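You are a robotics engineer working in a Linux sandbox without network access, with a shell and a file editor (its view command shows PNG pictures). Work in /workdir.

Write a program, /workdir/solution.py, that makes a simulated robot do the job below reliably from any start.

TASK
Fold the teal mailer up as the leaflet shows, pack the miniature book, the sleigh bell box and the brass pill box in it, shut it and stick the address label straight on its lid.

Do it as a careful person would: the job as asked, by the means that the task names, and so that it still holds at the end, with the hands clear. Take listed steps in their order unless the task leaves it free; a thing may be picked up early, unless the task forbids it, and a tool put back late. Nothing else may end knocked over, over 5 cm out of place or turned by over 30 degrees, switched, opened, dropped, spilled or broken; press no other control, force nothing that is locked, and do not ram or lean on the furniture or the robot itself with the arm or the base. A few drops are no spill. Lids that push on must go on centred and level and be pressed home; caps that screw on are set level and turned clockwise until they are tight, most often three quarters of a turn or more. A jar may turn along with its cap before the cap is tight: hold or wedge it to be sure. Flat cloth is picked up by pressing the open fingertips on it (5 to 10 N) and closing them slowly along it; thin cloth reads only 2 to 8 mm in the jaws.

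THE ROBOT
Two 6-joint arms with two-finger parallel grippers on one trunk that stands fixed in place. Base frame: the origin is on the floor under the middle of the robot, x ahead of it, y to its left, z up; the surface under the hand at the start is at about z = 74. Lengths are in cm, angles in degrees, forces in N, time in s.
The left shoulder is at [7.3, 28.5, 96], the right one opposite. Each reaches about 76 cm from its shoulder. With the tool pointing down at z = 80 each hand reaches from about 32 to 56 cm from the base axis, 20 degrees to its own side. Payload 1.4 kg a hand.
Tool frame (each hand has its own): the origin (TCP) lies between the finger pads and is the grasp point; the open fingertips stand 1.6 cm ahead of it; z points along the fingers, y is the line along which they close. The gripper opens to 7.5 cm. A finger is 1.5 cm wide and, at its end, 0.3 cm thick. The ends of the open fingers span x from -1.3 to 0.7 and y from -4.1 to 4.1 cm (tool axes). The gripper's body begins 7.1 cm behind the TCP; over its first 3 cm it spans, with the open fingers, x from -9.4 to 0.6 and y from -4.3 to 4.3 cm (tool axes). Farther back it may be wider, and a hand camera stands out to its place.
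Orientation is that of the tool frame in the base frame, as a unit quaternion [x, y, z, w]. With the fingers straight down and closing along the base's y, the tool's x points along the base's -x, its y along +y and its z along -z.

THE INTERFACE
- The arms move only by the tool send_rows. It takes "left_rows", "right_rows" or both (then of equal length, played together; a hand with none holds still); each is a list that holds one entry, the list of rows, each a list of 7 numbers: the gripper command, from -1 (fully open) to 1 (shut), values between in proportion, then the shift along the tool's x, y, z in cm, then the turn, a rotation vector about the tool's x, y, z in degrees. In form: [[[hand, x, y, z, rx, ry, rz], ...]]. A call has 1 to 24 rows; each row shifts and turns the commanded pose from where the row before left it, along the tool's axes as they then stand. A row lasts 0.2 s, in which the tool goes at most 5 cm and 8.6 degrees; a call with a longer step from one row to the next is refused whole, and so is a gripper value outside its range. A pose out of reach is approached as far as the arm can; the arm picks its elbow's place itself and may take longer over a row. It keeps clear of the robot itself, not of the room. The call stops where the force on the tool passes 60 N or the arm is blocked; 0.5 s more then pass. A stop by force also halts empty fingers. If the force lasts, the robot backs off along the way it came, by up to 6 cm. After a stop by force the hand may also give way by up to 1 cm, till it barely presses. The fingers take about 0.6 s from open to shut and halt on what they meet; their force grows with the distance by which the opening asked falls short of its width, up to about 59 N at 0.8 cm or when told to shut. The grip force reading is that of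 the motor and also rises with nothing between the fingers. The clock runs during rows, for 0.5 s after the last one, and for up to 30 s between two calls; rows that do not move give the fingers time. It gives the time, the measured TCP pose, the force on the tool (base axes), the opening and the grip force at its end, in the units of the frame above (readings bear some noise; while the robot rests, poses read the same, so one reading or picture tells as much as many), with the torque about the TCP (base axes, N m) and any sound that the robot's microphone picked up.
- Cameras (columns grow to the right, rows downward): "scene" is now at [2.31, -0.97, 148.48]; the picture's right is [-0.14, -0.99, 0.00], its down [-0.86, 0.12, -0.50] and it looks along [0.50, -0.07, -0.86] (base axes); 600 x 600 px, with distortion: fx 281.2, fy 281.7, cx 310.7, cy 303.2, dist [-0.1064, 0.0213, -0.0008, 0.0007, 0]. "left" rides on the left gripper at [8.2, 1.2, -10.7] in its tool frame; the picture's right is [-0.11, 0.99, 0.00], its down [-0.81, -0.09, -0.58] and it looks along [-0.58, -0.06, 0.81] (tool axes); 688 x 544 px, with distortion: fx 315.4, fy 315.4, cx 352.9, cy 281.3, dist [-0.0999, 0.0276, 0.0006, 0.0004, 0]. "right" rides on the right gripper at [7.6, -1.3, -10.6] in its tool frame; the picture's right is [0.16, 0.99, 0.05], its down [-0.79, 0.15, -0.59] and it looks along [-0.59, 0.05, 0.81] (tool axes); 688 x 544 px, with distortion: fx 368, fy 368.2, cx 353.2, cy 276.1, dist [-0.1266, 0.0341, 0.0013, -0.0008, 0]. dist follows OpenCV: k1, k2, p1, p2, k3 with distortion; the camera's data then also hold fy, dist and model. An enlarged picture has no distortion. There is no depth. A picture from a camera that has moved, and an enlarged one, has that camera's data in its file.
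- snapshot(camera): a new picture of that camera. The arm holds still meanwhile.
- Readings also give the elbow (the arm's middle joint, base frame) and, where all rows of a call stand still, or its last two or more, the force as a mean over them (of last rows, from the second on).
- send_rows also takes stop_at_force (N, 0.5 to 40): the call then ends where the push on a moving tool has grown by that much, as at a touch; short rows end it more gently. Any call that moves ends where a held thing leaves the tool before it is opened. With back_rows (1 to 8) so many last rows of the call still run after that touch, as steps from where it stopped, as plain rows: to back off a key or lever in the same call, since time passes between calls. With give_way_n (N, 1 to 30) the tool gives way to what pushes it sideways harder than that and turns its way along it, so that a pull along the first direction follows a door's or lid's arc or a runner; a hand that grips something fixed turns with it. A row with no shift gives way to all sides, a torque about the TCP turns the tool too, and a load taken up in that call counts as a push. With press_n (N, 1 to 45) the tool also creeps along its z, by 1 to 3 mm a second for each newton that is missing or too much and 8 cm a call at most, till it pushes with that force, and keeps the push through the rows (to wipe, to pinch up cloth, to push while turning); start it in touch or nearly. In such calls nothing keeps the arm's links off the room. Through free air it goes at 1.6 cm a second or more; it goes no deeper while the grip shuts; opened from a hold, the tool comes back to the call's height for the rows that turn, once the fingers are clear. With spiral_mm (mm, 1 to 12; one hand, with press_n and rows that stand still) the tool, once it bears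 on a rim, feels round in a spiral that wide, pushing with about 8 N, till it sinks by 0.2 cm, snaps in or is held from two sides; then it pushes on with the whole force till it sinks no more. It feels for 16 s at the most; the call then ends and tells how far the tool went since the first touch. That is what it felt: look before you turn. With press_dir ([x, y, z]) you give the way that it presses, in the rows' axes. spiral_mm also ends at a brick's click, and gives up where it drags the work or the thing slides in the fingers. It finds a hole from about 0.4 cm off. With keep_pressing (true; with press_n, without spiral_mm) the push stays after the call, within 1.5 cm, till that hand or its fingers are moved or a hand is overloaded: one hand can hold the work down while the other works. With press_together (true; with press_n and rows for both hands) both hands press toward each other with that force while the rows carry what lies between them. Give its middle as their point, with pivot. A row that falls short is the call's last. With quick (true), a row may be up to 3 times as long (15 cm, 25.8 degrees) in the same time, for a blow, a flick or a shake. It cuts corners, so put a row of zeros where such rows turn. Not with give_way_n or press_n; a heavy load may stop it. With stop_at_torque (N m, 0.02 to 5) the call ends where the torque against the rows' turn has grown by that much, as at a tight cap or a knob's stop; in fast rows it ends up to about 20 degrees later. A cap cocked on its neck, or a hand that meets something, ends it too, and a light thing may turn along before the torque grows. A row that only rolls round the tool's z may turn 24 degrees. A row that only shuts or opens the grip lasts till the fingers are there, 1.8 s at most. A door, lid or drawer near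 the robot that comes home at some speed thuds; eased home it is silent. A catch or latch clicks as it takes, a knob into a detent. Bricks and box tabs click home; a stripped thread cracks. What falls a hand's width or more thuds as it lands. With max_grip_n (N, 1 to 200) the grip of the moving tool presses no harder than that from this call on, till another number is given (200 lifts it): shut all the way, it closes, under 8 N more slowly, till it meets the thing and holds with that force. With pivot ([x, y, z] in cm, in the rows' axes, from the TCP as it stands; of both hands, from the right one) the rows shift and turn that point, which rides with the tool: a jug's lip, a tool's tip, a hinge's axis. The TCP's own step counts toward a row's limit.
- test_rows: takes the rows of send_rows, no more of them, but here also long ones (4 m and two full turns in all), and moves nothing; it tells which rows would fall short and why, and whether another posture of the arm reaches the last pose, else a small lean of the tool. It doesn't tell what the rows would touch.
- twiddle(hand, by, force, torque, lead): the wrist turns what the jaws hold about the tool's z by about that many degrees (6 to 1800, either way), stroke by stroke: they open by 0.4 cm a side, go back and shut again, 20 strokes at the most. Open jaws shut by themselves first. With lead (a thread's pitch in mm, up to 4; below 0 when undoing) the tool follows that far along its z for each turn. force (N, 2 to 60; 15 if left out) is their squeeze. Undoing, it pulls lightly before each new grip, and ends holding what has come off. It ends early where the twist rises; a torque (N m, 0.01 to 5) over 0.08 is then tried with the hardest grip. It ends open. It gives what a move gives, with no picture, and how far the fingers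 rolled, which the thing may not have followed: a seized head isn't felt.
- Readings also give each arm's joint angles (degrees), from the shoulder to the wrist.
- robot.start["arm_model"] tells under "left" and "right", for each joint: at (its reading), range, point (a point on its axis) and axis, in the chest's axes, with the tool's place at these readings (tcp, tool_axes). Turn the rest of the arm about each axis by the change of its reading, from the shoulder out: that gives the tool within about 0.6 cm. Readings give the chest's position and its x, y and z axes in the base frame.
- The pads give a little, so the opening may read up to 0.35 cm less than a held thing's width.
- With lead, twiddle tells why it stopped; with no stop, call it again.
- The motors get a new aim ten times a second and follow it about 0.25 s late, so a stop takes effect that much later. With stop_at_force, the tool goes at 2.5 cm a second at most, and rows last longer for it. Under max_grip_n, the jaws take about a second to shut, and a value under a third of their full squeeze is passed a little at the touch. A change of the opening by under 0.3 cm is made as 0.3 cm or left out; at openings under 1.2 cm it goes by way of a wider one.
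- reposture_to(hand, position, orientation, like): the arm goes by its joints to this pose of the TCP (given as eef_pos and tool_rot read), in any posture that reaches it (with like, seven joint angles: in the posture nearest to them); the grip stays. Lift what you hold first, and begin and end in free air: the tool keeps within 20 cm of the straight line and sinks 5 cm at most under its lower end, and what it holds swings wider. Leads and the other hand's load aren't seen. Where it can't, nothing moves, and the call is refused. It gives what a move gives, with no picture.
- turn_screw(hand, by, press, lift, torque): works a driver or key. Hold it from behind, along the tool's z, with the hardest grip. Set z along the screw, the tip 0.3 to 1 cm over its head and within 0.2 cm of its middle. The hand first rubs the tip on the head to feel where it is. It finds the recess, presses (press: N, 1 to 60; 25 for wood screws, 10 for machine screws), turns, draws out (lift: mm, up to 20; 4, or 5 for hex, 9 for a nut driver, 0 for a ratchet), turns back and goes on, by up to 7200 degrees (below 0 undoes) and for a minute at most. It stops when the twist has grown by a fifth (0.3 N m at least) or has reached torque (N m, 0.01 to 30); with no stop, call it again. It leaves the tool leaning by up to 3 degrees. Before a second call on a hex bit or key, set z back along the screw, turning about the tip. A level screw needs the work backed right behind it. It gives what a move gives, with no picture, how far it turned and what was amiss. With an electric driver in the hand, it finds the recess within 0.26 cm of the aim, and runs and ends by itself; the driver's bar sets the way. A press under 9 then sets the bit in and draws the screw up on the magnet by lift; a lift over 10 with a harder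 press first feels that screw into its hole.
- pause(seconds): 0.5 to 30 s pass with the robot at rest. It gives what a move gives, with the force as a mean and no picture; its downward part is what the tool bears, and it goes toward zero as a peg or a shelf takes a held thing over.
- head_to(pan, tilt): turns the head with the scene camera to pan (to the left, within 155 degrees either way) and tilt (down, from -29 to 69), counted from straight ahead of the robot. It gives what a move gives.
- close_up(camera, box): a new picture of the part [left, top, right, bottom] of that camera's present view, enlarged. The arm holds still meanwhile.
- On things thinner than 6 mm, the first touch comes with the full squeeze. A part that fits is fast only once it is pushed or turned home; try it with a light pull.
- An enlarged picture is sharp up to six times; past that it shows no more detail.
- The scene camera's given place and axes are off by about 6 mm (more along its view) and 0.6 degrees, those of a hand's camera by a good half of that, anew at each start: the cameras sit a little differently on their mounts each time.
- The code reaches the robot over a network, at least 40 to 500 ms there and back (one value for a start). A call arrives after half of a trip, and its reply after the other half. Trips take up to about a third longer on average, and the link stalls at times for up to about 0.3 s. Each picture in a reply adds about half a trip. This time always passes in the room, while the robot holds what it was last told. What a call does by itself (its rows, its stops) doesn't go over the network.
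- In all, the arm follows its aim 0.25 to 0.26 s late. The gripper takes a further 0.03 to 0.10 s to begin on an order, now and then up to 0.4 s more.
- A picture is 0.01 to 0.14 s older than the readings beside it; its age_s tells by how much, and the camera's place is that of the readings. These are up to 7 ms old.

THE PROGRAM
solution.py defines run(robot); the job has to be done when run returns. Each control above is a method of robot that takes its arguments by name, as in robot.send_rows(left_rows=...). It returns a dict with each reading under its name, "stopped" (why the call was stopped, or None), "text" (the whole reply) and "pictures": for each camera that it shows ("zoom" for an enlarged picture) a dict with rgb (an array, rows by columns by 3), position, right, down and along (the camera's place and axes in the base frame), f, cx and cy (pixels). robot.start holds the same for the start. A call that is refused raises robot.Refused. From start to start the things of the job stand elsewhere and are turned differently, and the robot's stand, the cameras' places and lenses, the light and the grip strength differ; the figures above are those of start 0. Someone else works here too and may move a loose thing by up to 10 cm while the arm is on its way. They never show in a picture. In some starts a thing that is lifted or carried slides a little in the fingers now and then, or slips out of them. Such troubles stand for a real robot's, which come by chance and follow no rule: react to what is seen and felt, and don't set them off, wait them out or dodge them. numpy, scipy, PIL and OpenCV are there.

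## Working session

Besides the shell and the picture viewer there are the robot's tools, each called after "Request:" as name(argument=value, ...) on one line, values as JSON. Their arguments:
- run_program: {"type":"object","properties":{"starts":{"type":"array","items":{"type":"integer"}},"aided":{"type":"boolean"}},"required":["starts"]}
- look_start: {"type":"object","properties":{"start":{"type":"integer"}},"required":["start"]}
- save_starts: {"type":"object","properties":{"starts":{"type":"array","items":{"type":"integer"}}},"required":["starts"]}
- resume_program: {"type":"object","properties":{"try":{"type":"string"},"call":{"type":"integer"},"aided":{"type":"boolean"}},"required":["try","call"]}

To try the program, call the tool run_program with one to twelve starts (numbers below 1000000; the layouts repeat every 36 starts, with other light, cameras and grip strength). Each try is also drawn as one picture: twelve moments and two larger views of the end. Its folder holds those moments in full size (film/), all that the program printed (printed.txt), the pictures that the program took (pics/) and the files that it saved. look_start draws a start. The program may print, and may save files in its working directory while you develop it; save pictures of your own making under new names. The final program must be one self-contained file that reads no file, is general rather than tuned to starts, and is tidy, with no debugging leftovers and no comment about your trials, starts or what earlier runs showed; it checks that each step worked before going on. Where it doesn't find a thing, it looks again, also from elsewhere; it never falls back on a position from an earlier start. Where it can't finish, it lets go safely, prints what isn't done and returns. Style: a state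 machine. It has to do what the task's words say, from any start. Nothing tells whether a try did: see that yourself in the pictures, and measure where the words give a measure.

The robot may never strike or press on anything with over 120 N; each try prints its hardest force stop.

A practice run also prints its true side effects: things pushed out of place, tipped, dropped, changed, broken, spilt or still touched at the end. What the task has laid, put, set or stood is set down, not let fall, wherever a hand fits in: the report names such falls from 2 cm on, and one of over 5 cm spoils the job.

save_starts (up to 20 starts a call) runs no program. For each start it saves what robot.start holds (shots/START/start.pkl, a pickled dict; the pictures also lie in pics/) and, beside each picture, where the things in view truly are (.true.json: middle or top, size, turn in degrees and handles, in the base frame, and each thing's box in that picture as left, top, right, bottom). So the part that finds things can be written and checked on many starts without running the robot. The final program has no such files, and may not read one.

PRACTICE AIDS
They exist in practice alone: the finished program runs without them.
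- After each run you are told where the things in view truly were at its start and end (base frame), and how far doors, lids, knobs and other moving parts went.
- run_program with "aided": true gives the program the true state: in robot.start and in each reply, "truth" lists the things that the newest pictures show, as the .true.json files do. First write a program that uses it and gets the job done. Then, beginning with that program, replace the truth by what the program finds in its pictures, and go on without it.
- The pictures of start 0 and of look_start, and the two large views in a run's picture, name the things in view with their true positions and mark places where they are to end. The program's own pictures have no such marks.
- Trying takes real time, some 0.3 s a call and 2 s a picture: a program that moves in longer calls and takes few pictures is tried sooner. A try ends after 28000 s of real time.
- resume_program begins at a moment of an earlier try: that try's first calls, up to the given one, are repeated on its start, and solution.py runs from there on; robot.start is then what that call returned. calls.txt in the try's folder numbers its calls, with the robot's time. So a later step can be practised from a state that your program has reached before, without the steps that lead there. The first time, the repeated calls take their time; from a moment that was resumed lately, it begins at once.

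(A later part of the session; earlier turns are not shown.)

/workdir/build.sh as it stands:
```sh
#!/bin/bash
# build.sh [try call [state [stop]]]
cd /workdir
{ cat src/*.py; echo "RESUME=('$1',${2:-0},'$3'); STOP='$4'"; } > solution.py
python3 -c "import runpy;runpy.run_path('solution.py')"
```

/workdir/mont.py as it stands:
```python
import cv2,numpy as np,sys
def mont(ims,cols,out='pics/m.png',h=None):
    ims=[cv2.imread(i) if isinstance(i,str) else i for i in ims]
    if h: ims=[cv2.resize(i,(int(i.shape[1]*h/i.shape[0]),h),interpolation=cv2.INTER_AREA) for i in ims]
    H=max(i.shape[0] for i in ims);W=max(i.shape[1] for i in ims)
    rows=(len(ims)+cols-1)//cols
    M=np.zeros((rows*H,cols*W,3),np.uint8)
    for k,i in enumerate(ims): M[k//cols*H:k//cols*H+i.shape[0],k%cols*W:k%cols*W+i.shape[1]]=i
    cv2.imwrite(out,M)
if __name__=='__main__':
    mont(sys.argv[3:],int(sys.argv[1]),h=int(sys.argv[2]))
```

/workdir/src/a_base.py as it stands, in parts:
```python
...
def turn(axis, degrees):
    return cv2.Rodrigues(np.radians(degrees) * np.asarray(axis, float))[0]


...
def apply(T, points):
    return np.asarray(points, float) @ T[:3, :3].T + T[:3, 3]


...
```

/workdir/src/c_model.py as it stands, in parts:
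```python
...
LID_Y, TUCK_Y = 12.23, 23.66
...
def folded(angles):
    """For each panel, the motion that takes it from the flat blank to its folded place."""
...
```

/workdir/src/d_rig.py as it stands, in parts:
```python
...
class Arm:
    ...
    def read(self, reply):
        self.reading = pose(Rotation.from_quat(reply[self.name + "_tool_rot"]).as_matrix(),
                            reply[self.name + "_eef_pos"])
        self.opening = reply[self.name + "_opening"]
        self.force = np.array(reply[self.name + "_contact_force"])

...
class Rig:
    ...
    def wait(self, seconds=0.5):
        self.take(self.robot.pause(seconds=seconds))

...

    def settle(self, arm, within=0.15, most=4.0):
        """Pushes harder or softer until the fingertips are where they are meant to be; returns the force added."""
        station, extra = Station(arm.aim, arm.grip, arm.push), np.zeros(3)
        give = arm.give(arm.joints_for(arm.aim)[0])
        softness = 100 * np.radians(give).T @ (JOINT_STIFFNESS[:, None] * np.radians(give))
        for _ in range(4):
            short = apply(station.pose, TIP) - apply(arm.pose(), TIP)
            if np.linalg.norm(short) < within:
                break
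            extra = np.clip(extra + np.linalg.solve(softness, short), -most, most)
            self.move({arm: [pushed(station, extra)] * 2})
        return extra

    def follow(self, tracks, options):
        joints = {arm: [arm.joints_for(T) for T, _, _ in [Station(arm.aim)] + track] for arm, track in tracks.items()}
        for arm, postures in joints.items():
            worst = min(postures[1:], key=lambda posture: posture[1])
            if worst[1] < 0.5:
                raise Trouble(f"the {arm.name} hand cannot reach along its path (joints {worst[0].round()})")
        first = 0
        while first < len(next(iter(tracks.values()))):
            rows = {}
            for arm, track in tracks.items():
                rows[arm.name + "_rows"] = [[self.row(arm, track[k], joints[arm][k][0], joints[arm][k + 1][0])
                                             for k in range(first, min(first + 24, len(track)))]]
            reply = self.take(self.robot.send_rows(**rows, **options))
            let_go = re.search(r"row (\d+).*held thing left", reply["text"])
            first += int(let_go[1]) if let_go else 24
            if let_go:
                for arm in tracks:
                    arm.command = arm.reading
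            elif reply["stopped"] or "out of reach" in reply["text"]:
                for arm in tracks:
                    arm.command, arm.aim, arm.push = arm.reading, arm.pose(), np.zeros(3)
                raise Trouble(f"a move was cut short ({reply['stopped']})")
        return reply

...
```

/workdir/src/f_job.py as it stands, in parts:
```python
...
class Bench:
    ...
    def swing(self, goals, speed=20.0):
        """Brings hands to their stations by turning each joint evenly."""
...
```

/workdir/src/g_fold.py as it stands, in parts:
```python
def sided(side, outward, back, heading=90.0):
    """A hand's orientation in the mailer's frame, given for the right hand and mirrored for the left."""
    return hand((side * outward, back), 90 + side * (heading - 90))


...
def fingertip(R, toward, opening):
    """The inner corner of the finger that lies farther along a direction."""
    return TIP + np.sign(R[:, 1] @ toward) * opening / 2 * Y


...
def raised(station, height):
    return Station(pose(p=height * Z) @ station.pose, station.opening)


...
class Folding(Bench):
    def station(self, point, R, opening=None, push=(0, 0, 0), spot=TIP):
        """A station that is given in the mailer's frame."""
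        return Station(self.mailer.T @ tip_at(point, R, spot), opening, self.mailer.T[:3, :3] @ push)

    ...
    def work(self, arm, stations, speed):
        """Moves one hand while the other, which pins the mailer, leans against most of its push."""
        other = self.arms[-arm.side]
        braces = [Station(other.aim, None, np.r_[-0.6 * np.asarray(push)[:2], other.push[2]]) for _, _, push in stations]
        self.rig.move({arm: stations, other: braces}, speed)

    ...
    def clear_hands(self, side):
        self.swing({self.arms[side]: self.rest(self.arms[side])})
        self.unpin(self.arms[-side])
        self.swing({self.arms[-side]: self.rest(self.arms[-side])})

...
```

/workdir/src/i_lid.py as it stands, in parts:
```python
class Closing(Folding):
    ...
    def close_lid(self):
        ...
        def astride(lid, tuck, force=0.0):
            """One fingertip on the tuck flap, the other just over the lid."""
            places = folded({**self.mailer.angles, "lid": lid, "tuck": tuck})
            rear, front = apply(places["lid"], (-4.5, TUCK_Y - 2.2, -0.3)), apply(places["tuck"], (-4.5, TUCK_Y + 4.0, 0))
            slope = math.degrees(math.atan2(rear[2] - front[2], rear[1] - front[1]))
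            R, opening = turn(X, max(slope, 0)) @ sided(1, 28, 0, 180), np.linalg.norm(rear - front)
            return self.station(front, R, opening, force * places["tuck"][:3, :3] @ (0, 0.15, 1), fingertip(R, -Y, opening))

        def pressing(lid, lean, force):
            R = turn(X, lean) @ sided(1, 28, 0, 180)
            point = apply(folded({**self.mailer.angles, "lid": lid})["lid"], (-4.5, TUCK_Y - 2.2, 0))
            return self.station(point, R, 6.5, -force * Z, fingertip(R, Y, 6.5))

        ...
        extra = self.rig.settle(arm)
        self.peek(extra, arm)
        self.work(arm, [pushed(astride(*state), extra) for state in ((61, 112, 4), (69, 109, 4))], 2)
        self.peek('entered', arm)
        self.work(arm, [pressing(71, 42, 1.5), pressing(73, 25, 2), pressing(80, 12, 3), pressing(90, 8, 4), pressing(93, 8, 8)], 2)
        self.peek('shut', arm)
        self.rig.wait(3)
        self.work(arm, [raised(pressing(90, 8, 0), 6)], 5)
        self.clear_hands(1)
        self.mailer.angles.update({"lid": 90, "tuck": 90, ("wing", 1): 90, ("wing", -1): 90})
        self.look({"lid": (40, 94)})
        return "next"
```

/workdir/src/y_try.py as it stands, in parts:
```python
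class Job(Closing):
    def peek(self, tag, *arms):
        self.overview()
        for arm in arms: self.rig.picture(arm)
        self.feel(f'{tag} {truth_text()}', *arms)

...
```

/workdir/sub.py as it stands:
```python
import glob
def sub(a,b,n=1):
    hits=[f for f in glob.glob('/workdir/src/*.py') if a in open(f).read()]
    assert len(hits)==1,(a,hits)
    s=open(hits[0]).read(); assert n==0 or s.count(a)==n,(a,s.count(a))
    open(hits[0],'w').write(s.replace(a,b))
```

Request:
resume_program(try="041_start15", call=440, aided=true)

```text
start 15: the program ran to its end; ended at 943 s after 28 calls; force stops 0; side effects: none; picture: runs/042_start15/film.png
truly, at the start (base frame, cm): teal mailer middle [42.3, 0.6, 74.4], turned -102.0 degrees; miniature book middle [30.2, -32.8, 75.7], turned 15.0 degrees; teal mailer inside top [42.7, 0.6, 74.5], turned -102.0 degrees; sleigh bell box middle [31.5, -45.4, 75.8], turned -6.0 degrees; brass pill box middle [34.5, -39.5, 75.7], turned -63.0 degrees; address label middle [44.6, 35.9, 81.7], turned -89.0 degrees; order tray middle [32.0, -39.6, 74.9], turned -169.0 degrees; teal mailer right inner wall middle [38.1, -18.8, 74.4], turned to 0.0 degrees (shut 90.0, open 0.0); label feeder middle [48.3, 35.9, 78.0], turned -89.0 degrees; teal mailer right wall top middle [38.8, -15.5, 74.4], turned to 0.0 degrees (shut 90.0, open 0.0); teal mailer right front ear middle [31.0, -9.3, 74.4], turned to -0.0 degrees (shut 90.0, open 0.0); teal mailer right outer wall middle [39.6, -12.1, 74.4], turned to -0.0 degrees (shut 90.0, open 0.0); teal mailer left inner wall middle [46.5, 20.1, 74.4], turned to 0.0 degrees (shut 90.0, open 0.0); teal mailer right back ear middle [48.5, -13.1, 74.4],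 turned to 0.0 degrees (shut 90.0, open 0.0); teal mailer left front ear middle [36.2, 14.4, 74.4], turned to -0.0 degrees (shut 90.0, open 0.0); mailing carton left flap middle [62.1, 33.3, 83.6], turned to 7.0 degrees (shut -90.0, open 60.0)
truly, at the end (base frame, cm): teal mailer middle [42.0, -17.3, 74.4], turned -128.0 degrees; miniature book middle [30.2, -32.8, 75.7], turned 15.0 degrees; teal mailer inside top [42.3, -17.6, 74.5], turned -128.0 degrees; sleigh bell box middle [31.5, -45.5, 75.8], turned -6.0 degrees; brass pill box middle [34.4, -39.5, 75.7], turned -63.0 degrees; address label middle [44.6, 35.9, 81.7], turned -89.0 degrees; teal mailer right lid wing middle [37.8, -24.7, 84.8], turned to 95.8 degrees (shut 90.0, open 0.0); label feeder middle [48.3, 35.9, 78.0], turned -89.0 degrees; teal mailer right wall top middle [36.2, -24.8, 80.7], turned to 93.6 degrees (shut 90.0, open 0.0); teal mailer tuck flap middle [40.3, -16.0, 90.6], turned to 67.6 degrees (shut 90.0, open 0.0); teal mailer lid middle [44.6, -19.3, 85.8], turned to 27.8 degrees (shut 90.0, open 0.0); teal mailer right outer wall middle [36.0, -25.1, 77.6], turned to 89.6 degrees (shut 90.0, open 0.0); teal mailer right inner wall middle [36.4, -24.5, 77.6], turned to 85.7 degrees (shut 90.0, open 0.0); order tray middle [31.9, -39.7, 74.9], turned -169.0 degrees; teal mailer right front ear middle [33.6, -22.8, 77.4], turned to 89.5 degrees (shut 90.0, open 0.0); teal mailer back wall middle [46.7, -20.9, 77.6], turned to 89.5 degrees (shut 90.0, open 0.0)
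truly, parts that move: teal mailer right inner wall turns from 90 (shut) to 0 (open) degrees: 0 at the start, 0 to 85.7 on the way, 85.7 at the end; teal mailer right wall top turns from 90 (shut) to 0 (open) degrees: 0 at the start, 0 to 93.8 on the way, 93.6 at the end; teal mailer right front ear turns from 90 (shut) to 0 (open) degrees: -0 at the start, -0 to 89.5 on the way, 89.5 at the end; teal mailer right outer wall turns from 90 (shut) to 0 (open) degrees: -0 at the start, -0 to 89.6 on the way, 89.6 at the end; teal mailer left inner wall turns from 90 (shut) to 0 (open) degrees: 0 at the start, 0 to 86 on the way, 86 at the end; teal mailer right back ear turns from 90 (shut) to 0 (open) degrees: 0 at the start, 0 to 0 on the way, 0 at the end; teal mailer left front ear turns from 90 (shut) to 0 (open) degrees: -0 at the start, -0 to 90.1 on the way, 89.5 at the end; mailing carton left flap turns from -90 (shut) to 60 (open) degrees: 7 at the start, 7 to 7 on the way, 7 at the end
```

```bash
cd /workdir && ./lg 40 230
```

```text
10:57:22
runs/042_start15
[440] STATE close_lid cpu 0.37
[445] on lid=55 tuck=55 Wl=95 Wr=97 @40.5,-7.1,-90 | [-4.49 -4.62 11.8 ] [ 0.3  0.4 -0.3] 6.02 [-26.7   1.2]
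[448] tucked lid=58 tuck=109 Wl=95 Wr=97 @40.6,-7.1,-90 | [-4.33 -3.22 10.3 ] [0.4 2.1 0.3] 4.28 [-26.5  35.4]
[454] [-4.   -1.24  4.  ] lid=57 tuck=109 Wl=95 Wr=97 @40.6,-7.1,-90 | [-4.38 -3.26 10.53] [ 0.7 -1.1  2.2] 4.27 [-26.4  36.1]
[457] entered lid=60 tuck=117 Wl=95 Wr=96 @40.6,-7.1,-90 | [-4.6  -3.47  9.45] [-0.5  1.2 -1. ] 4.28 [-26.5  45. ]
[460] shut lid=42 tuck=80 Wl=95 @40.7,-7.0,-90 | [-5.41 -1.56 10.29] [ -7.8  -0.  -22.3] 6.6 [-28.   19.6]
[463] TEXT ['stopped in row 3 (right hand): the held thing left the tool; the commanded pose is now the measured one']
[467] LOOK [41.51 -6.82] -86.6 lid=94 10/456 lid:2/39 | true lid=28 tuck=68 Wr=96 @42.0,-17.3,-128
[468] END next
```

```bash
cd /workdir && python3 mont.py 3 400 runs/042_start15/p{447_s,456_s,459_s,448_r,457_r,460_r}.jpg
```

```text
(no output)
```

View /workdir/pics/m.png

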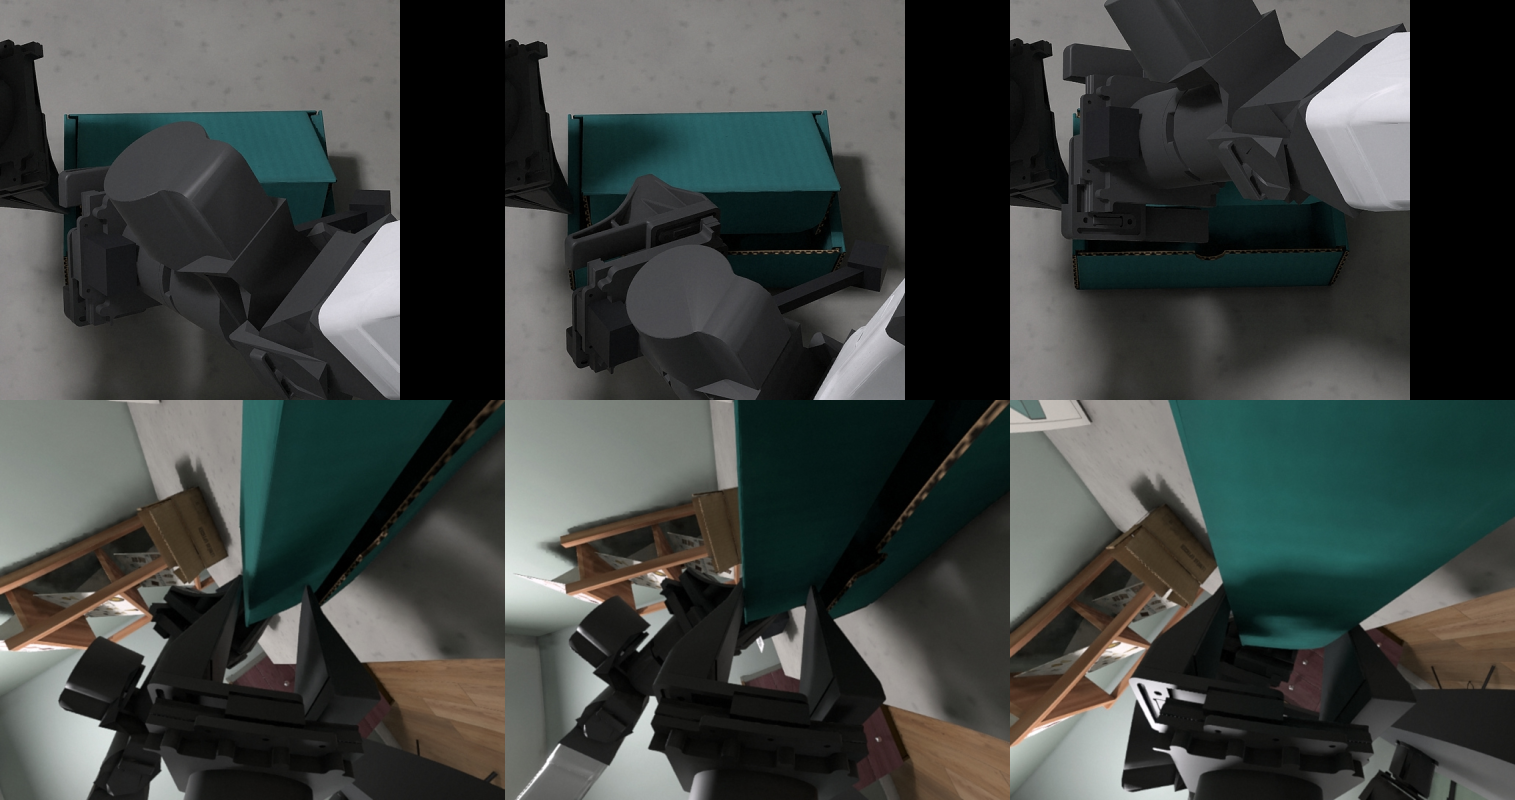

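```bash
cd /workdir && python3 - <<'E'
from sub import sub
s=open('src/i_lid.py').read()
a=s.index("        def pressing(lid"); b=s.index("        self.clear_hands(1)")
s=s[:a]+'''        def pressing(lid, lean, opening, force):
            R = turn(X, lean) @ sided(1, 28, 0, 180)
            point = apply(folded({**self.mailer.angles, "lid": lid})["lid"], (-4.5, TUCK_Y - 2.2, 0))
            return self.station(point, R, opening, -force * Z, fingertip(R, Y, opening))

        lid, tuck = self.mailer.angles["lid"], self.mailer.angles["tuck"]
        self.swing({arm: raised(astride(lid, tuck), 5)})
        self.work(arm, [raised(astride(lid, tuck), 1)], 5)
        self.work(arm, [astride(lid, tuck), astride(52, tuck + 5, 1.3)], 3)
        self.work(arm, [astride(53, angle, np.interp(angle - tuck, (0, 45), (1.3, 4))) for angle in np.linspace(tuck + 12, 112, 6)], 2)
        self.peek('tucked', arm)
        self.work(arm, [astride(61, 112, 4), astride(71, 108, 3.5)], 2)
        self.peek('entered', arm)
        self.work(arm, [pressing(73, 42, 4.0, 2), pressing(76, 30, 4.5, 2.5)], 1.5)
        self.peek('let', arm)
        self.work(arm, [pressing(82, 15, 5, 3), pressing(90, 8, 5, 4), pressing(93, 8, 5, 8)], 2)
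        self.peek('shut', arm)
        self.rig.wait(3)
        self.work(arm, [raised(pressing(90, 8, 5, 0), 6)], 5)
'''+s[b:]
s=s.replace("TUCK_Y + 4.0","TUCK_Y + 3.6")
open('src/i_lid.py','w').write(s)
s=open('src/d_rig.py').read()
a=s.index("    def settle("); b=s.index("    def follow(")
open('src/d_rig.py','w').write(s[:a]+s[b:])
E
./build.sh 041_start15 440 close_lid next
```

```text
(no output)
```

Request:
resume_program(try="041_start15", call=440, aided=true)

```text
start 15: the program ran to its end; ended at 935 s after 22 calls; force stops 0; side effects: none; picture: runs/043_start15/film.png
truly, at the start (base frame, cm): teal mailer middle [42.3, 0.6, 74.4], turned -102.0 degrees; miniature book middle [30.2, -32.8, 75.7], turned 15.0 degrees; teal mailer inside top [42.7, 0.6, 74.5], turned -102.0 degrees; sleigh bell box middle [31.5, -45.4, 75.8], turned -6.0 degrees; brass pill box middle [34.5, -39.5, 75.7], turned -63.0 degrees; address label middle [44.6, 35.9, 81.7], turned -89.0 degrees; order tray middle [32.0, -39.6, 74.9], turned -169.0 degrees; teal mailer right inner wall middle [38.1, -18.8, 74.4], turned to 0.0 degrees (shut 90.0, open 0.0); label feeder middle [48.3, 35.9, 78.0], turned -89.0 degrees; teal mailer right wall top middle [38.8, -15.5, 74.4], turned to 0.0 degrees (shut 90.0, open 0.0); teal mailer right front ear middle [31.0, -9.3, 74.4], turned to -0.0 degrees (shut 90.0, open 0.0); teal mailer right outer wall middle [39.6, -12.1, 74.4], turned to -0.0 degrees (shut 90.0, open 0.0); teal mailer left inner wall middle [46.5, 20.1, 74.4], turned to 0.0 degrees (shut 90.0, open 0.0); teal mailer right back ear middle [48.5, -13.1, 74.4], turned to 0.0 degrees (shut 90.0, open 0.0); teal mailer left front ear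 middle [36.2, 14.4, 74.4], turned to -0.0 degrees (shut 90.0, open 0.0); mailing carton left flap middle [62.1, 33.3, 83.6], turned to 7.0 degrees (shut -90.0, open 60.0)
truly, at the end (base frame, cm): teal mailer middle [40.6, -7.2, 74.4], turned -90.0 degrees; miniature book middle [30.2, -32.8, 75.7], turned 15.0 degrees; teal mailer inside top [41.0, -7.2, 74.5], turned -90.0 degrees; sleigh bell box middle [31.5, -45.4, 75.8], turned -6.0 degrees; brass pill box middle [34.5, -39.5, 75.7], turned -63.0 degrees; address label middle [44.6, 35.9, 81.7], turned -89.0 degrees; order tray middle [32.0, -39.6, 74.9], turned -169.0 degrees; label feeder middle [48.3, 35.9, 78.0], turned -89.0 degrees; teal mailer right wall top middle [40.6, -16.8, 80.7], turned to 93.7 degrees (shut 90.0, open 0.0); teal mailer right front ear middle [37.3, -16.8, 77.4], turned to 89.5 degrees (shut 90.0, open 0.0); teal mailer right outer wall middle [40.6, -17.1, 77.6], turned to 89.6 degrees (shut 90.0, open 0.0); teal mailer right inner wall middle [40.6, -16.4, 77.6], turned to 85.6 degrees (shut 90.0, open 0.0); teal mailer right lid wing middle [40.7, -15.7, 78.2], turned to 96.8 degrees (shut 90.0, open 0.0); mailing carton left flap middle [63.9, 32.8, 83.6], turned to 7.0 degrees (shut -90.0, open 60.0); teal mailer lid middle [40.7, -7.2, 80.5], turned to 91.2 degrees (shut 90.0, open 0.0); teal mailer front wall middle [34.7, -7.2, 77.5], turned to 89.4 degrees (shut 90.0, open 0.0)
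truly, parts that move: teal mailer right inner wall turns from 90 (shut) to 0 (open) degrees: 0 at the start, 0 to 85.6 on the way, 85.6 at the end; teal mailer right wall top turns from 90 (shut) to 0 (open) degrees: 0 at the start, 0 to 93.7 on the way, 93.7 at the end; teal mailer right front ear turns from 90 (shut) to 0 (open) degrees: -0 at the start, -0 to 89.5 on the way, 89.5 at the end; teal mailer right outer wall turns from 90 (shut) to 0 (open) degrees: -0 at the start, -0 to 89.6 on the way, 89.6 at the end; teal mailer left inner wall turns from 90 (shut) to 0 (open) degrees: 0 at the start, 0 to 85.9 on the way, 85.9 at the end; teal mailer right back ear turns from 90 (shut) to 0 (open) degrees: 0 at the start, 0 to 0 on the way, 0 at the end; teal mailer left front ear turns from 90 (shut) to 0 (open) degrees: -0 at the start, -0 to 90 on the way, 90 at the end; mailing carton left flap turns from -90 (shut) to 60 (open) degrees: 7 at the start, 7 to 7 on the way, 7 at the end
```

```bash
cd /workdir && ./lg 40 230
```

```text
10:59:29
runs/043_start15
[440] STATE close_lid cpu 0.4
[446] tucked lid=59 tuck=106 Wl=95 Wr=97 @40.6,-7.1,-90 | [-4.36 -3.26 10.5 ] [-0.1  3.4 -0.5] 4.08 [-26.4  33.2]
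[449] entered lid=72 tuck=110 Wl=95 Wr=97 @40.6,-7.1,-90 | [-4.39 -3.91  8.23] [-0.4  2.7 -1.2] 4.06 [-26.5  43. ]
[452] let lid=74 tuck=101 Wl=95 Wr=97 @40.6,-7.1,-90 | [-4.67 -4.89  7.52] [ 0.4 -3.  -0.7] 4.39 [-26.7  26.7]
[455] shut lid=92 tuck=88 Wl=95 Wr=97 @40.6,-7.1,-90 | [-4.49 -5.6   5.72] [-1.1 -0.5 -9.3] 5.0 [-26.5   8.5]
[461] LOOK [40.14 -7.01] -89.4 lid=60 288/375 | true lid=91 Wr=97 @40.6,-7.2,-90
[462] END next
```

```bash
cd /workdir && ls && wc -l src/*.py && cat build.sh && cat src/a_base.py src/b_arm.py
```

```text
build.sh
cal1.py
cal2.py
cal3.py
cal4.py
dry.py
e.py
exp1.py
exp2.py
exp3.py
geo.py
k1.py
lg
mont.py
opt.py
pics
po.py
runs
sag.py
shots
solution.py
src
start0
sub.py
t.py
t1.py
t2.py
tips.py
top.py
tr.py
vt.py
   45 src/a_base.py
   50 src/b_arm.py
  112 src/c_model.py
  218 src/d_rig.py
  297 src/e_vision.py
  114 src/f_job.py
  377 src/g_fold.py
  113 src/i_lid.py
   10 src/y_try.py
   72 src/z_dev.py
 1408 total
#!/bin/bash
# build.sh [try call [state [stop]]]
cd /workdir
{ cat src/*.py; echo "RESUME=('$1',${2:-0},'$3'); STOP='$4'"; } > solution.py
python3 -c "import runpy;runpy.run_path('solution.py')"
import math
import re
from collections import namedtuple
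from functools import partial
from itertools import product

import numpy as np
import cv2
from scipy.spatial.transform import Rotation
from scipy.optimize import least_squares

HANDS = ("left", "right")
X, Y, Z = np.eye(3)


def unit(v):
    v = np.asarray(v, float)
    return v / np.linalg.norm(v)


def turn(axis, degrees):
    return cv2.Rodrigues(np.radians(degrees) * np.asarray(axis, float))[0]


def rotvec(R):
    return np.degrees(Rotation.from_matrix(R[:3, :3]).as_rotvec())


def pose(R=np.eye(3), p=(0, 0, 0)):
    T = np.eye(4)
    T[:3, :3], T[:3, 3] = R, p
    return T


def inv(T):
    return pose(T[:3, :3].T, -T[:3, :3].T @ T[:3, 3])


def apply(T, points):
    return np.asarray(points, float) @ T[:3, :3].T + T[:3, 3]


def about(point, axis, degrees):
    R = turn(axis, degrees)
    return pose(R, point - R @ np.asarray(point, float))


DOWN = np.diag([-1.0, 1.0, -1.0])


class Kinematics:
    """One arm's chain (a swivel, three pitch joints, a side tilt, a roll), sized from the robot's model."""

    def __init__(self, start, hand):
        model = start["arm_model"][hand]
        used = [i for i, (low, high) in enumerate(model["range"]) if high > low]
        points = np.array(model["point"])[used] + start["chest position"]
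        at, tilt_axis = np.array(model["at"])[used], unit(model["axis"][used[4]])
        self.range = np.array(model["range"])[used]
        self.range[4] -= self.range[4].mean()
        self.base = np.r_[points[0, :2], points[1, 2]]
        wrist = points[4] + tilt_axis * ((points[3] - points[4]) @ tilt_axis)
        self.lengths = np.linalg.norm(np.diff([self.base, *points[1:4], wrist], axis=0), axis=1)
        self.crook = np.degrees(np.arccos(unit(points[3] - points[2])[2])) - at[1] - at[2]
        self.wrist = np.array(model["tool_axes"]) @ (wrist - model["tcp"] - start["chest position"])

    def chain(self, q):
        """The tool's pose, and a point and the direction of each joint's axis."""
        swivel = turn(Z, q[0])
        pitches = np.radians([90, q[1], q[1] + q[2] + self.crook, q[1] + q[2] + q[3]])
        links = self.lengths[:, None] * (np.outer(np.sin(pitches), swivel[:, 0]) + np.outer(np.cos(pitches), Z))
        joints = self.base + np.cumsum(links, axis=0)
        R = swivel @ turn(Y, q[1] + q[2] + q[3]) @ turn(X, q[4])
        axes = np.array([Z, swivel[:, 1], swivel[:, 1], swivel[:, 1], R[:, 0], R[:, 2]])
        R = R @ turn(Z, q[5])
        return pose(R, joints[3] - R @ self.wrist), np.array([self.base, *joints, joints[3]]), axes

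    def solve(self, T, zeros=0.0):
        """Joint angles for a pose, and their least distance from a joint's end (negative out of reach)."""
        wrist = apply(T, self.wrist) - self.base
        swivel = math.degrees(math.atan2(wrist[1], wrist[0]))
        R = turn(Z, -swivel) @ T[:3, :3]
        pitch = math.pi - math.atan2(R[0, 2], -R[2, 2])
        tilt = -math.asin(max(-1.0, min(1.0, R[1, 2])))
        roll = math.atan2(R[1, 0], R[1, 1])
        offset, upper, fore, neck = self.lengths
        out = math.hypot(wrist[0], wrist[1]) - offset - neck * math.sin(pitch)
        up = wrist[2] - neck * math.cos(pitch)
        stretch = (out * out + up * up - upper * upper - fore * fore) / (2 * upper * fore)
        elbow = math.acos(max(-1.0, min(1.0, stretch)))
        shoulder = math.atan2(out, up) - math.atan2(fore * math.sin(elbow), upper + fore * math.cos(elbow))
        elbow -= math.radians(self.crook)
        q = np.r_[swivel, np.degrees([shoulder, elbow, pitch - shoulder - elbow, tilt, roll])] - zeros
        spare = min((q - self.range[:, 0]).min(), (self.range[:, 1] - q).min(), 200 * (1 - abs(stretch)))
        return q, spare
```

```bash
cd /workdir && cat src/c_model.py src/d_rig.py
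```

```text
# The mailer's frame: x to its right, y toward the lid, z up from the table under its floor.
CARD = 0.3
HALF_LONG, HALF_WIDE, HIGH = 9.82, 5.9, 6.31
EAR_X, WING_X, ROLL = 9.49, 8.72, 0.67
LID_Y, TUCK_Y = 12.23, 23.66


def mirrored(points, sx=1, sy=1):
    return [(sx * x, sy * y) for x, y in points]


def cut_pattern():
    """Each panel's parent, a point on its crease, the way it extends, and its outline."""
    def across(points):
        return points + mirrored(points, sx=-1)[::-1]

    def along(points):
        return points + mirrored(points, sy=-1)[::-1]

    top, inner = HALF_LONG + HIGH, HALF_LONG + HIGH + ROLL
    ear = [(EAR_X, 6.3), (14.5, 6.3), (14.9, 6.7), (14.9, 10.4), (12.42, 11.76), (EAR_X, 11.93)]
    wing = [(WING_X, 12.47), (9.55, 12.6), (10.4, 12.97), (11.2, 13.55), (12.1, 14.45), (13.05, 15.7),
            (14.05, 17.27), (14.05, 21.1), (WING_X, 22.95)]
    panels = {
        "floor": (None, (0, 0), Y, across([(HALF_LONG, -HALF_WIDE), (HALF_LONG, HALF_WIDE)])),
        "front": ("floor", (0, -HALF_WIDE), -Y,
                  across([(0.3, -11.1), (0.85, -11.5), (1.05, -12.14), (EAR_X, -12.14), (EAR_X, -HALF_WIDE)])),
        "back": ("floor", (0, HALF_WIDE), Y, across([(EAR_X, HALF_WIDE), (EAR_X, LID_Y)])),
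        "lid": ("back", (0, LID_Y), Y, across([(WING_X, LID_Y), (WING_X, TUCK_Y)])),
        "tuck": ("lid", (0, TUCK_Y), Y,
                 across([(8.22, TUCK_Y), (8.22, 26.95), (8.04, 27.87), (7.52, 28.65), (6.74, 29.17), (5.82, 29.35)])),
    }
    for s in (-1, 1):
        panels["outer", s] = ("floor", (s * HALF_LONG, 0), s * X,
                              mirrored(along([(HALF_LONG, HALF_WIDE), (10.4, 6.05), (top, 6.05)]), s))
        panels["top", s] = (("outer", s), (s * top, 0), s * X, mirrored(along([(top, 5.63), (inner, 5.61)]), s))
        panels["inner", s] = (("top", s), (s * inner, 0), s * X, mirrored(along([(inner, 5.61), (22.8, 5.33)]), s))
        panels["front ear", s] = ("front", (s * EAR_X, 0), s * X, mirrored(ear, s, -1))
        panels["back ear", s] = ("back", (s * EAR_X, 0), s * X, mirrored(ear, s))
        panels["wing", s] = ("lid", (s * WING_X, 0), s * X, mirrored(wing, s))
    return panels


PANELS = cut_pattern()
SLOTS = [mirrored([(8.88, 1.86), (9.36, 1.86), (9.36, 4.33), (8.88, 4.33)], sx, sy)
         for sx in (-1, 1) for sy in (-1, 1)]


def folded(angles):
    """For each panel, the motion that takes it from the flat blank to its folded place."""
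    places = {}
    for name, (parent, crease, outward, _) in PANELS.items():
        places[name] = np.eye(4) if parent is None else places[parent] @ about(
            np.array([*crease, CARD / 2]), (outward[1], -outward[0], 0), angles.get(name, 0.0))
    return places


class Picture:
    """A picture with its camera's lens and pose."""

    def __init__(self, data):
        self.rgb = np.asarray(data["rgb"])
        axes = Rotation.from_matrix(np.array([data["right"], data["down"], data["along"]]).T).as_matrix()
        self.T = pose(axes, data["position"])
        self.focal = np.array([data["f"], data.get("fy", data["f"])])
        self.centre = np.array([data["cx"], data["cy"]])
        self.dist = np.array(data.get("dist", np.zeros(5)), float)
        self.hidden = np.zeros(self.rgb.shape[:2], np.uint8)

    def hide(self, solids):
        """Marks the pixels that convex solids cover, each given by its corners."""
        for corners in solids:
            local = apply(inv(self.T), corners)
            local = local[local[:, 2] > 0.2 * np.linalg.norm(local, axis=1)]
            if len(local) > 2:
                cv2.fillConvexPoly(self.hidden, cv2.convexHull(self.pixels(local).astype(np.int32)), 1)

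    def pixels(self, points):
        """Pixels of points that are given in the camera's own frame."""
        depth = np.maximum(points[..., 2], 0.05)
        x, y = points[..., 0] / depth, points[..., 1] / depth
        k1, k2, p1, p2, _ = self.dist
        r = np.minimum(x * x + y * y, 4.0)
        gain = 1 + k1 * r + k2 * r * r
        bent = np.stack([x * gain + 2 * p1 * x * y + p2 * (r + 2 * x * x),
                         y * gain + 2 * p2 * x * y + p1 * (r + 2 * y * y)], -1)
        return np.clip(bent * self.focal + self.centre, -2e4, 2e4)

    def project(self, points):
        return self.pixels(apply(inv(self.T), points))

    def rays(self, pixels):
        flat = (np.asarray(pixels, float).reshape(-1, 1, 2) - self.centre) / self.focal
        flat = cv2.undistortPoints(flat, np.eye(3), self.dist).reshape(-1, 2)
        return np.c_[flat, np.ones(len(flat))] @ self.T[:3, :3].T

    def on_level(self, pixels, z):
        rays = self.rays(pixels)
        return self.T[:3, 3] + rays * ((z - self.T[2, 3]) / rays[:, 2:])

    def shows(self, pixels, margin=2):
        size = np.array(self.rgb.shape[1::-1])
        cells = np.clip(np.round(pixels), 0, size - 1).astype(int)
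        return (((pixels >= margin) & (pixels <= size - 1 - margin)).all(-1)
                & (self.hidden[cells[..., 1], cells[..., 0]] == 0))


def sample(image, pixels):
    pixels = pixels.astype(np.float32)
    return cv2.remap(image, pixels[..., 0], pixels[..., 1], cv2.INTER_LINEAR, borderMode=cv2.BORDER_REPLICATE)


class Trouble(Exception):
    """A step of the job cannot be carried out."""


OPEN = 7.5
FRICTION_LAG = np.array([0.14, 0.33, 0.27, 0.2, 0.3, 0.3])
JOINT_STIFFNESS = np.array([78.0, 78.0, 78.0, 11.0, 11.0, 11.0])
TIP = np.array([0.1, 0.0, 1.6])
MID_POSTURE = np.array([0.0, 30.0, 100.0, 35.0, 0.0, 0.0])
# Spreads of an arm's errors: joint zeros, gains and bends, swivel play, link lengths, base, camera aim.
ARM_SPREAD = np.repeat([2.5, 0.25, 0.2, 0.15, 0.23, 0.9, 0.8, 0.3], [6, 6, 6, 1, 4, 3, 3, 3])


def twist(x, centre=np.zeros(3)):
    return pose(p=x[:3]) @ about(centre, x[3:], 1.0)


def block(xs, ys, zs):
    return np.array(list(product(xs, ys, zs)), float)


def between(A, B, share):
    return pose(A[:3, :3] @ turn(rotvec(inv(A) @ B), share), A[:3, 3] + share * (B[:3, 3] - A[:3, 3]))


def apart(A, B):
    return np.linalg.norm(A[:3, 3] - B[:3, 3]), np.linalg.norm(rotvec(inv(A) @ B))


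# A hand's pose, its opening (None keeps it) and the force in newtons that its fingertips exert there.
Station = namedtuple("Station", "pose opening push", defaults=(None, (0.0, 0.0, 0.0)))


class Arm:
    """An arm's readings and command, and the calibration that links them to the hand's true pose."""

    def __init__(self, start, name):
        self.name, self.side = name, 1 if name == "right" else -1
        self.kinematics = Kinematics(start, name)
        self.read(start)
        self.command, self.grip = self.reading, self.opening
        self.given_mount = inv(self.reading) @ Picture(start["pictures"][name]).T
        self.camera_at = self.given_mount[:3, 3]
        self.errors, self.lead = np.zeros(len(ARM_SPREAD)), np.zeros(6)
        self.trim, self.sightings = np.zeros(3), []
        self.aim, self.push = self.pose(), np.zeros(3)

    def read(self, reply):
        self.reading = pose(Rotation.from_quat(reply[self.name + "_tool_rot"]).as_matrix(),
                            reply[self.name + "_eef_pos"])
        self.opening = reply[self.name + "_opening"]
        self.force = np.array(reply[self.name + "_contact_force"])

    def mount(self):
        return pose(self.given_mount[:3, :3] @ turn(self.errors[29:], 1.0), self.camera_at)

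    def model(self, q, play, slopes=False):
        """The true tool pose at these joint readings, and if asked how it changes with the errors."""
        e = self.errors
        swing = (q - MID_POSTURE - [35 * self.side, 0, 0, 0, 0, 0]) / [50, 50, 50, 50, 50, 80]
        T, points, axes = self.kinematics.chain(
            q + e[:6] + e[6:12] * swing + e[12:18] * swing ** 2 + np.eye(6)[0] * e[18] * play)
        links = np.diff(points[:5], axis=0) / self.kinematics.lengths[:, None]
        T = twist(e[23:29], points[0]) @ pose(p=e[19:23] @ links) @ T
        if not slopes:
            return T
        camera = T @ self.mount()
        joints = np.c_[np.radians(np.cross(axes, camera[:3, 3] - points)), axes]
        base = np.c_[np.radians(np.cross(np.eye(3), camera[:3, 3] - points[0])), np.eye(3)]
        return T, np.vstack([joints, joints * swing[:, None], joints * swing[:, None] ** 2, joints[0] * play,
                             np.c_[links, 0 * links], np.eye(6)[:3], base,
                             np.c_[np.zeros((3, 3)), camera[:3, :3].T]]).T

    def play(self):
        return self.lead[0] / FRICTION_LAG[0]

    def at(self, q):
        return pose(p=self.trim) @ self.model(q, self.play())

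    def pose(self):
        return self.at(self.kinematics.solve(self.reading)[0])

    def joints_for(self, T):
        """The joint readings at which the hand truly has this pose, and their spare range."""
        T = pose(p=-self.trim) @ T
        q, spare = self.kinematics.solve(T)
        for _ in range(3):
            q, spare = self.kinematics.solve(self.kinematics.chain(q + self.errors[:6])[0]
                                             @ inv(self.model(q, self.play())) @ T, self.errors[:6])
        return q, spare

    def give(self, q):
        """By how many degrees each joint yields to a newton at the fingertips, along each axis."""
        T, points, axes = self.kinematics.chain(q)
        return np.degrees(np.cross(axes, apply(T, TIP) - points) / 100 / JOINT_STIFFNESS[:, None])

    def pushing(self):
        """The force that the fingertips exert, from how far the joints lag behind their command."""
        q, wanted = (self.kinematics.solve(T)[0] for T in (self.reading, self.command))
        return np.linalg.lstsq(self.give(q), wanted - self.lead - q, rcond=None)[0]

    def solids(self):
        """Convex hulls around the arm; the first five, the gripper, show in its own camera."""
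        T, half = self.pose(), self.opening / 2
        parts = [block((-9.7, 0.9), (-4.6, 4.6), (-10.5, -6.8))]
        for s in (-1, 1):
            parts += [np.vstack([block((-0.6, 0.8), (half - 0.15, half + 0.45), (1.75,)),
                                 block((-6.5, 0.9), (half - 0.15, half + 2.2), (-4.4,))]) * [1, s, 1],
                      block((-9.6, 0.9), (half - 0.15, half + 2.4), (-7, -4.2)) * [1, s, 1]]
        parts += [block((-8, -1), (-3.5, 3.5), (-20, -10)),
                  np.vstack([block((-1, 0), (-1.2, 1.2), (-13, -10)),
                             self.camera_at + block((-2, 3), (-2.3, 2.3), (-3.5, 1))])]
        joints, cube = self.kinematics.chain(self.kinematics.solve(T)[0])[1], block(*[(-4, 4)] * 3)
        return [apply(T, part) for part in parts] + [np.vstack([a + cube, b + cube])
                                                     for a, b in zip(joints[1:4], joints[2:5])]

    def calibrate(self):
        """Fits the errors to the camera poses that were measured against the mailer."""
        for _ in range(5):
            H, g = np.diag(ARM_SPREAD ** -2.0), -self.errors / ARM_SPREAD ** 2
            for q, play, seen, spread in self.sightings:
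                T, J = self.model(q, play, slopes=True)
                camera = T @ self.mount()
                miss = np.r_[seen[:3, 3] - camera[:3, 3], rotvec(seen @ inv(camera))]
                weight = np.linalg.inv(spread + 0.08 ** 2 * np.eye(6))
                H, g = H + J.T @ weight @ J, g + J.T @ weight @ miss
            self.errors = self.errors + np.linalg.solve(H, g)


class Rig:
    """Moves the hands along paths of true poses and takes pictures."""

    def __init__(self, robot):
        self.robot = robot
        self.left, self.right = (Arm(robot.start, name) for name in HANDS)
        self.arms = {-1: self.left, 1: self.right}
        self.scene_mount = np.eye(4)
        self.clicks = 0

    def take(self, reply):
        for arm in self.arms.values():
            arm.read(reply)
        self.clicks += reply["text"].count("click")
        return reply

    def wait(self, seconds=0.5):
        self.take(self.robot.pause(seconds=seconds))

    def move(self, paths, speed=10.0, **options):
        """Leads hands through their stations or plain poses, all in step."""
        tracks = {arm: [Station(arm.aim, arm.grip, arm.push)] for arm in paths}
        for stations in zip(*paths.values()):
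            legs = {}
            for arm, station in zip(paths, stations):
                start, (T, opening, push) = tracks[arm][-1], station if isinstance(station, tuple) else Station(station)
                legs[arm] = (start, Station(T, start.opening if opening is None else opening, np.array(push, float)))
            rows = max(max(np.divide((*apart(a.pose, b.pose), np.linalg.norm(a.push - b.push)),
                                     (0.2 * speed, min(7.0, 2.5 + 0.5 * speed), 2.5))) for a, b in legs.values())
            rows = max(1, math.ceil(rows - 0.02))
            for arm, (a, b) in legs.items():
                tracks[arm] += [Station(between(a.pose, b.pose, share), a.opening + share * (b.opening - a.opening),
                                        a.push + share * (b.push - a.push)) for share in np.arange(1, rows + 1) / rows]
        return self.follow({arm: track[1:] for arm, track in tracks.items()}, options)

    def follow(self, tracks, options):
        joints = {arm: [arm.joints_for(T) for T, _, _ in [Station(arm.aim)] + track] for arm, track in tracks.items()}
        for arm, postures in joints.items():
            worst = min(postures[1:], key=lambda posture: posture[1])
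            if worst[1] < 0.5:
                raise Trouble(f"the {arm.name} hand cannot reach along its path (joints {worst[0].round()})")
        first = 0
        while first < len(next(iter(tracks.values()))):
            rows = {}
            for arm, track in tracks.items():
                rows[arm.name + "_rows"] = [[self.row(arm, track[k], joints[arm][k][0], joints[arm][k + 1][0])
                                             for k in range(first, min(first + 24, len(track)))]]
            reply = self.take(self.robot.send_rows(**rows, **options))
            let_go = re.search(r"row (\d+).*held thing left", reply["text"])
            first += int(let_go[1]) if let_go else 24
            if let_go:
                for arm in tracks:
                    arm.command = arm.reading
            elif reply["stopped"] or "out of reach" in reply["text"]:
                for arm in tracks:
                    arm.command, arm.aim, arm.push = arm.reading, arm.pose(), np.zeros(3)
                raise Trouble(f"a move was cut short ({reply['stopped']})")
        return reply

    @staticmethod
    def row(arm, station, before, after):
        """The row for one step; each joint's command leads by what friction and the push hold it back."""
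        arm.aim, arm.grip, arm.push = station
        arm.lead = np.clip(arm.lead + after - before, -FRICTION_LAG, FRICTION_LAG)
        command = arm.kinematics.chain(after + arm.lead + arm.give(after) @ arm.push)[0]
        step = inv(arm.command) @ command
        shift, spin = step[:3, 3], rotvec(step)
        share = 1 / max(1.0, np.linalg.norm(shift) / 4.9, np.linalg.norm(spin) / 8.5)
        arm.command = arm.command @ pose(turn(spin, share), shift * share)
        return [float(v) for v in (np.clip(1 - 2 * arm.grip / OPEN, -1, 1), *shift * share, *spin * share)]

    def picture(self, arm=None, box=None):
        """A picture from a hand's camera or the head's, with the camera's calibrated pose."""
        name = arm.name if arm else "scene"
        if box is None:
            picture = Picture(self.robot.snapshot(camera=name)["pictures"][name])
        else:
            picture = Picture(self.robot.close_up(camera=name, box=[int(v) for v in box])["pictures"]["zoom"])
        picture.arm = arm
        if arm:
            arm.reading = picture.T @ inv(arm.given_mount)
            picture.T = arm.pose() @ arm.mount()
        else:
            picture.T = picture.T @ self.scene_mount
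        for other in self.arms.values():
            picture.hide(other.solids()[:5] if other is arm else other.solids())
        return picture
```

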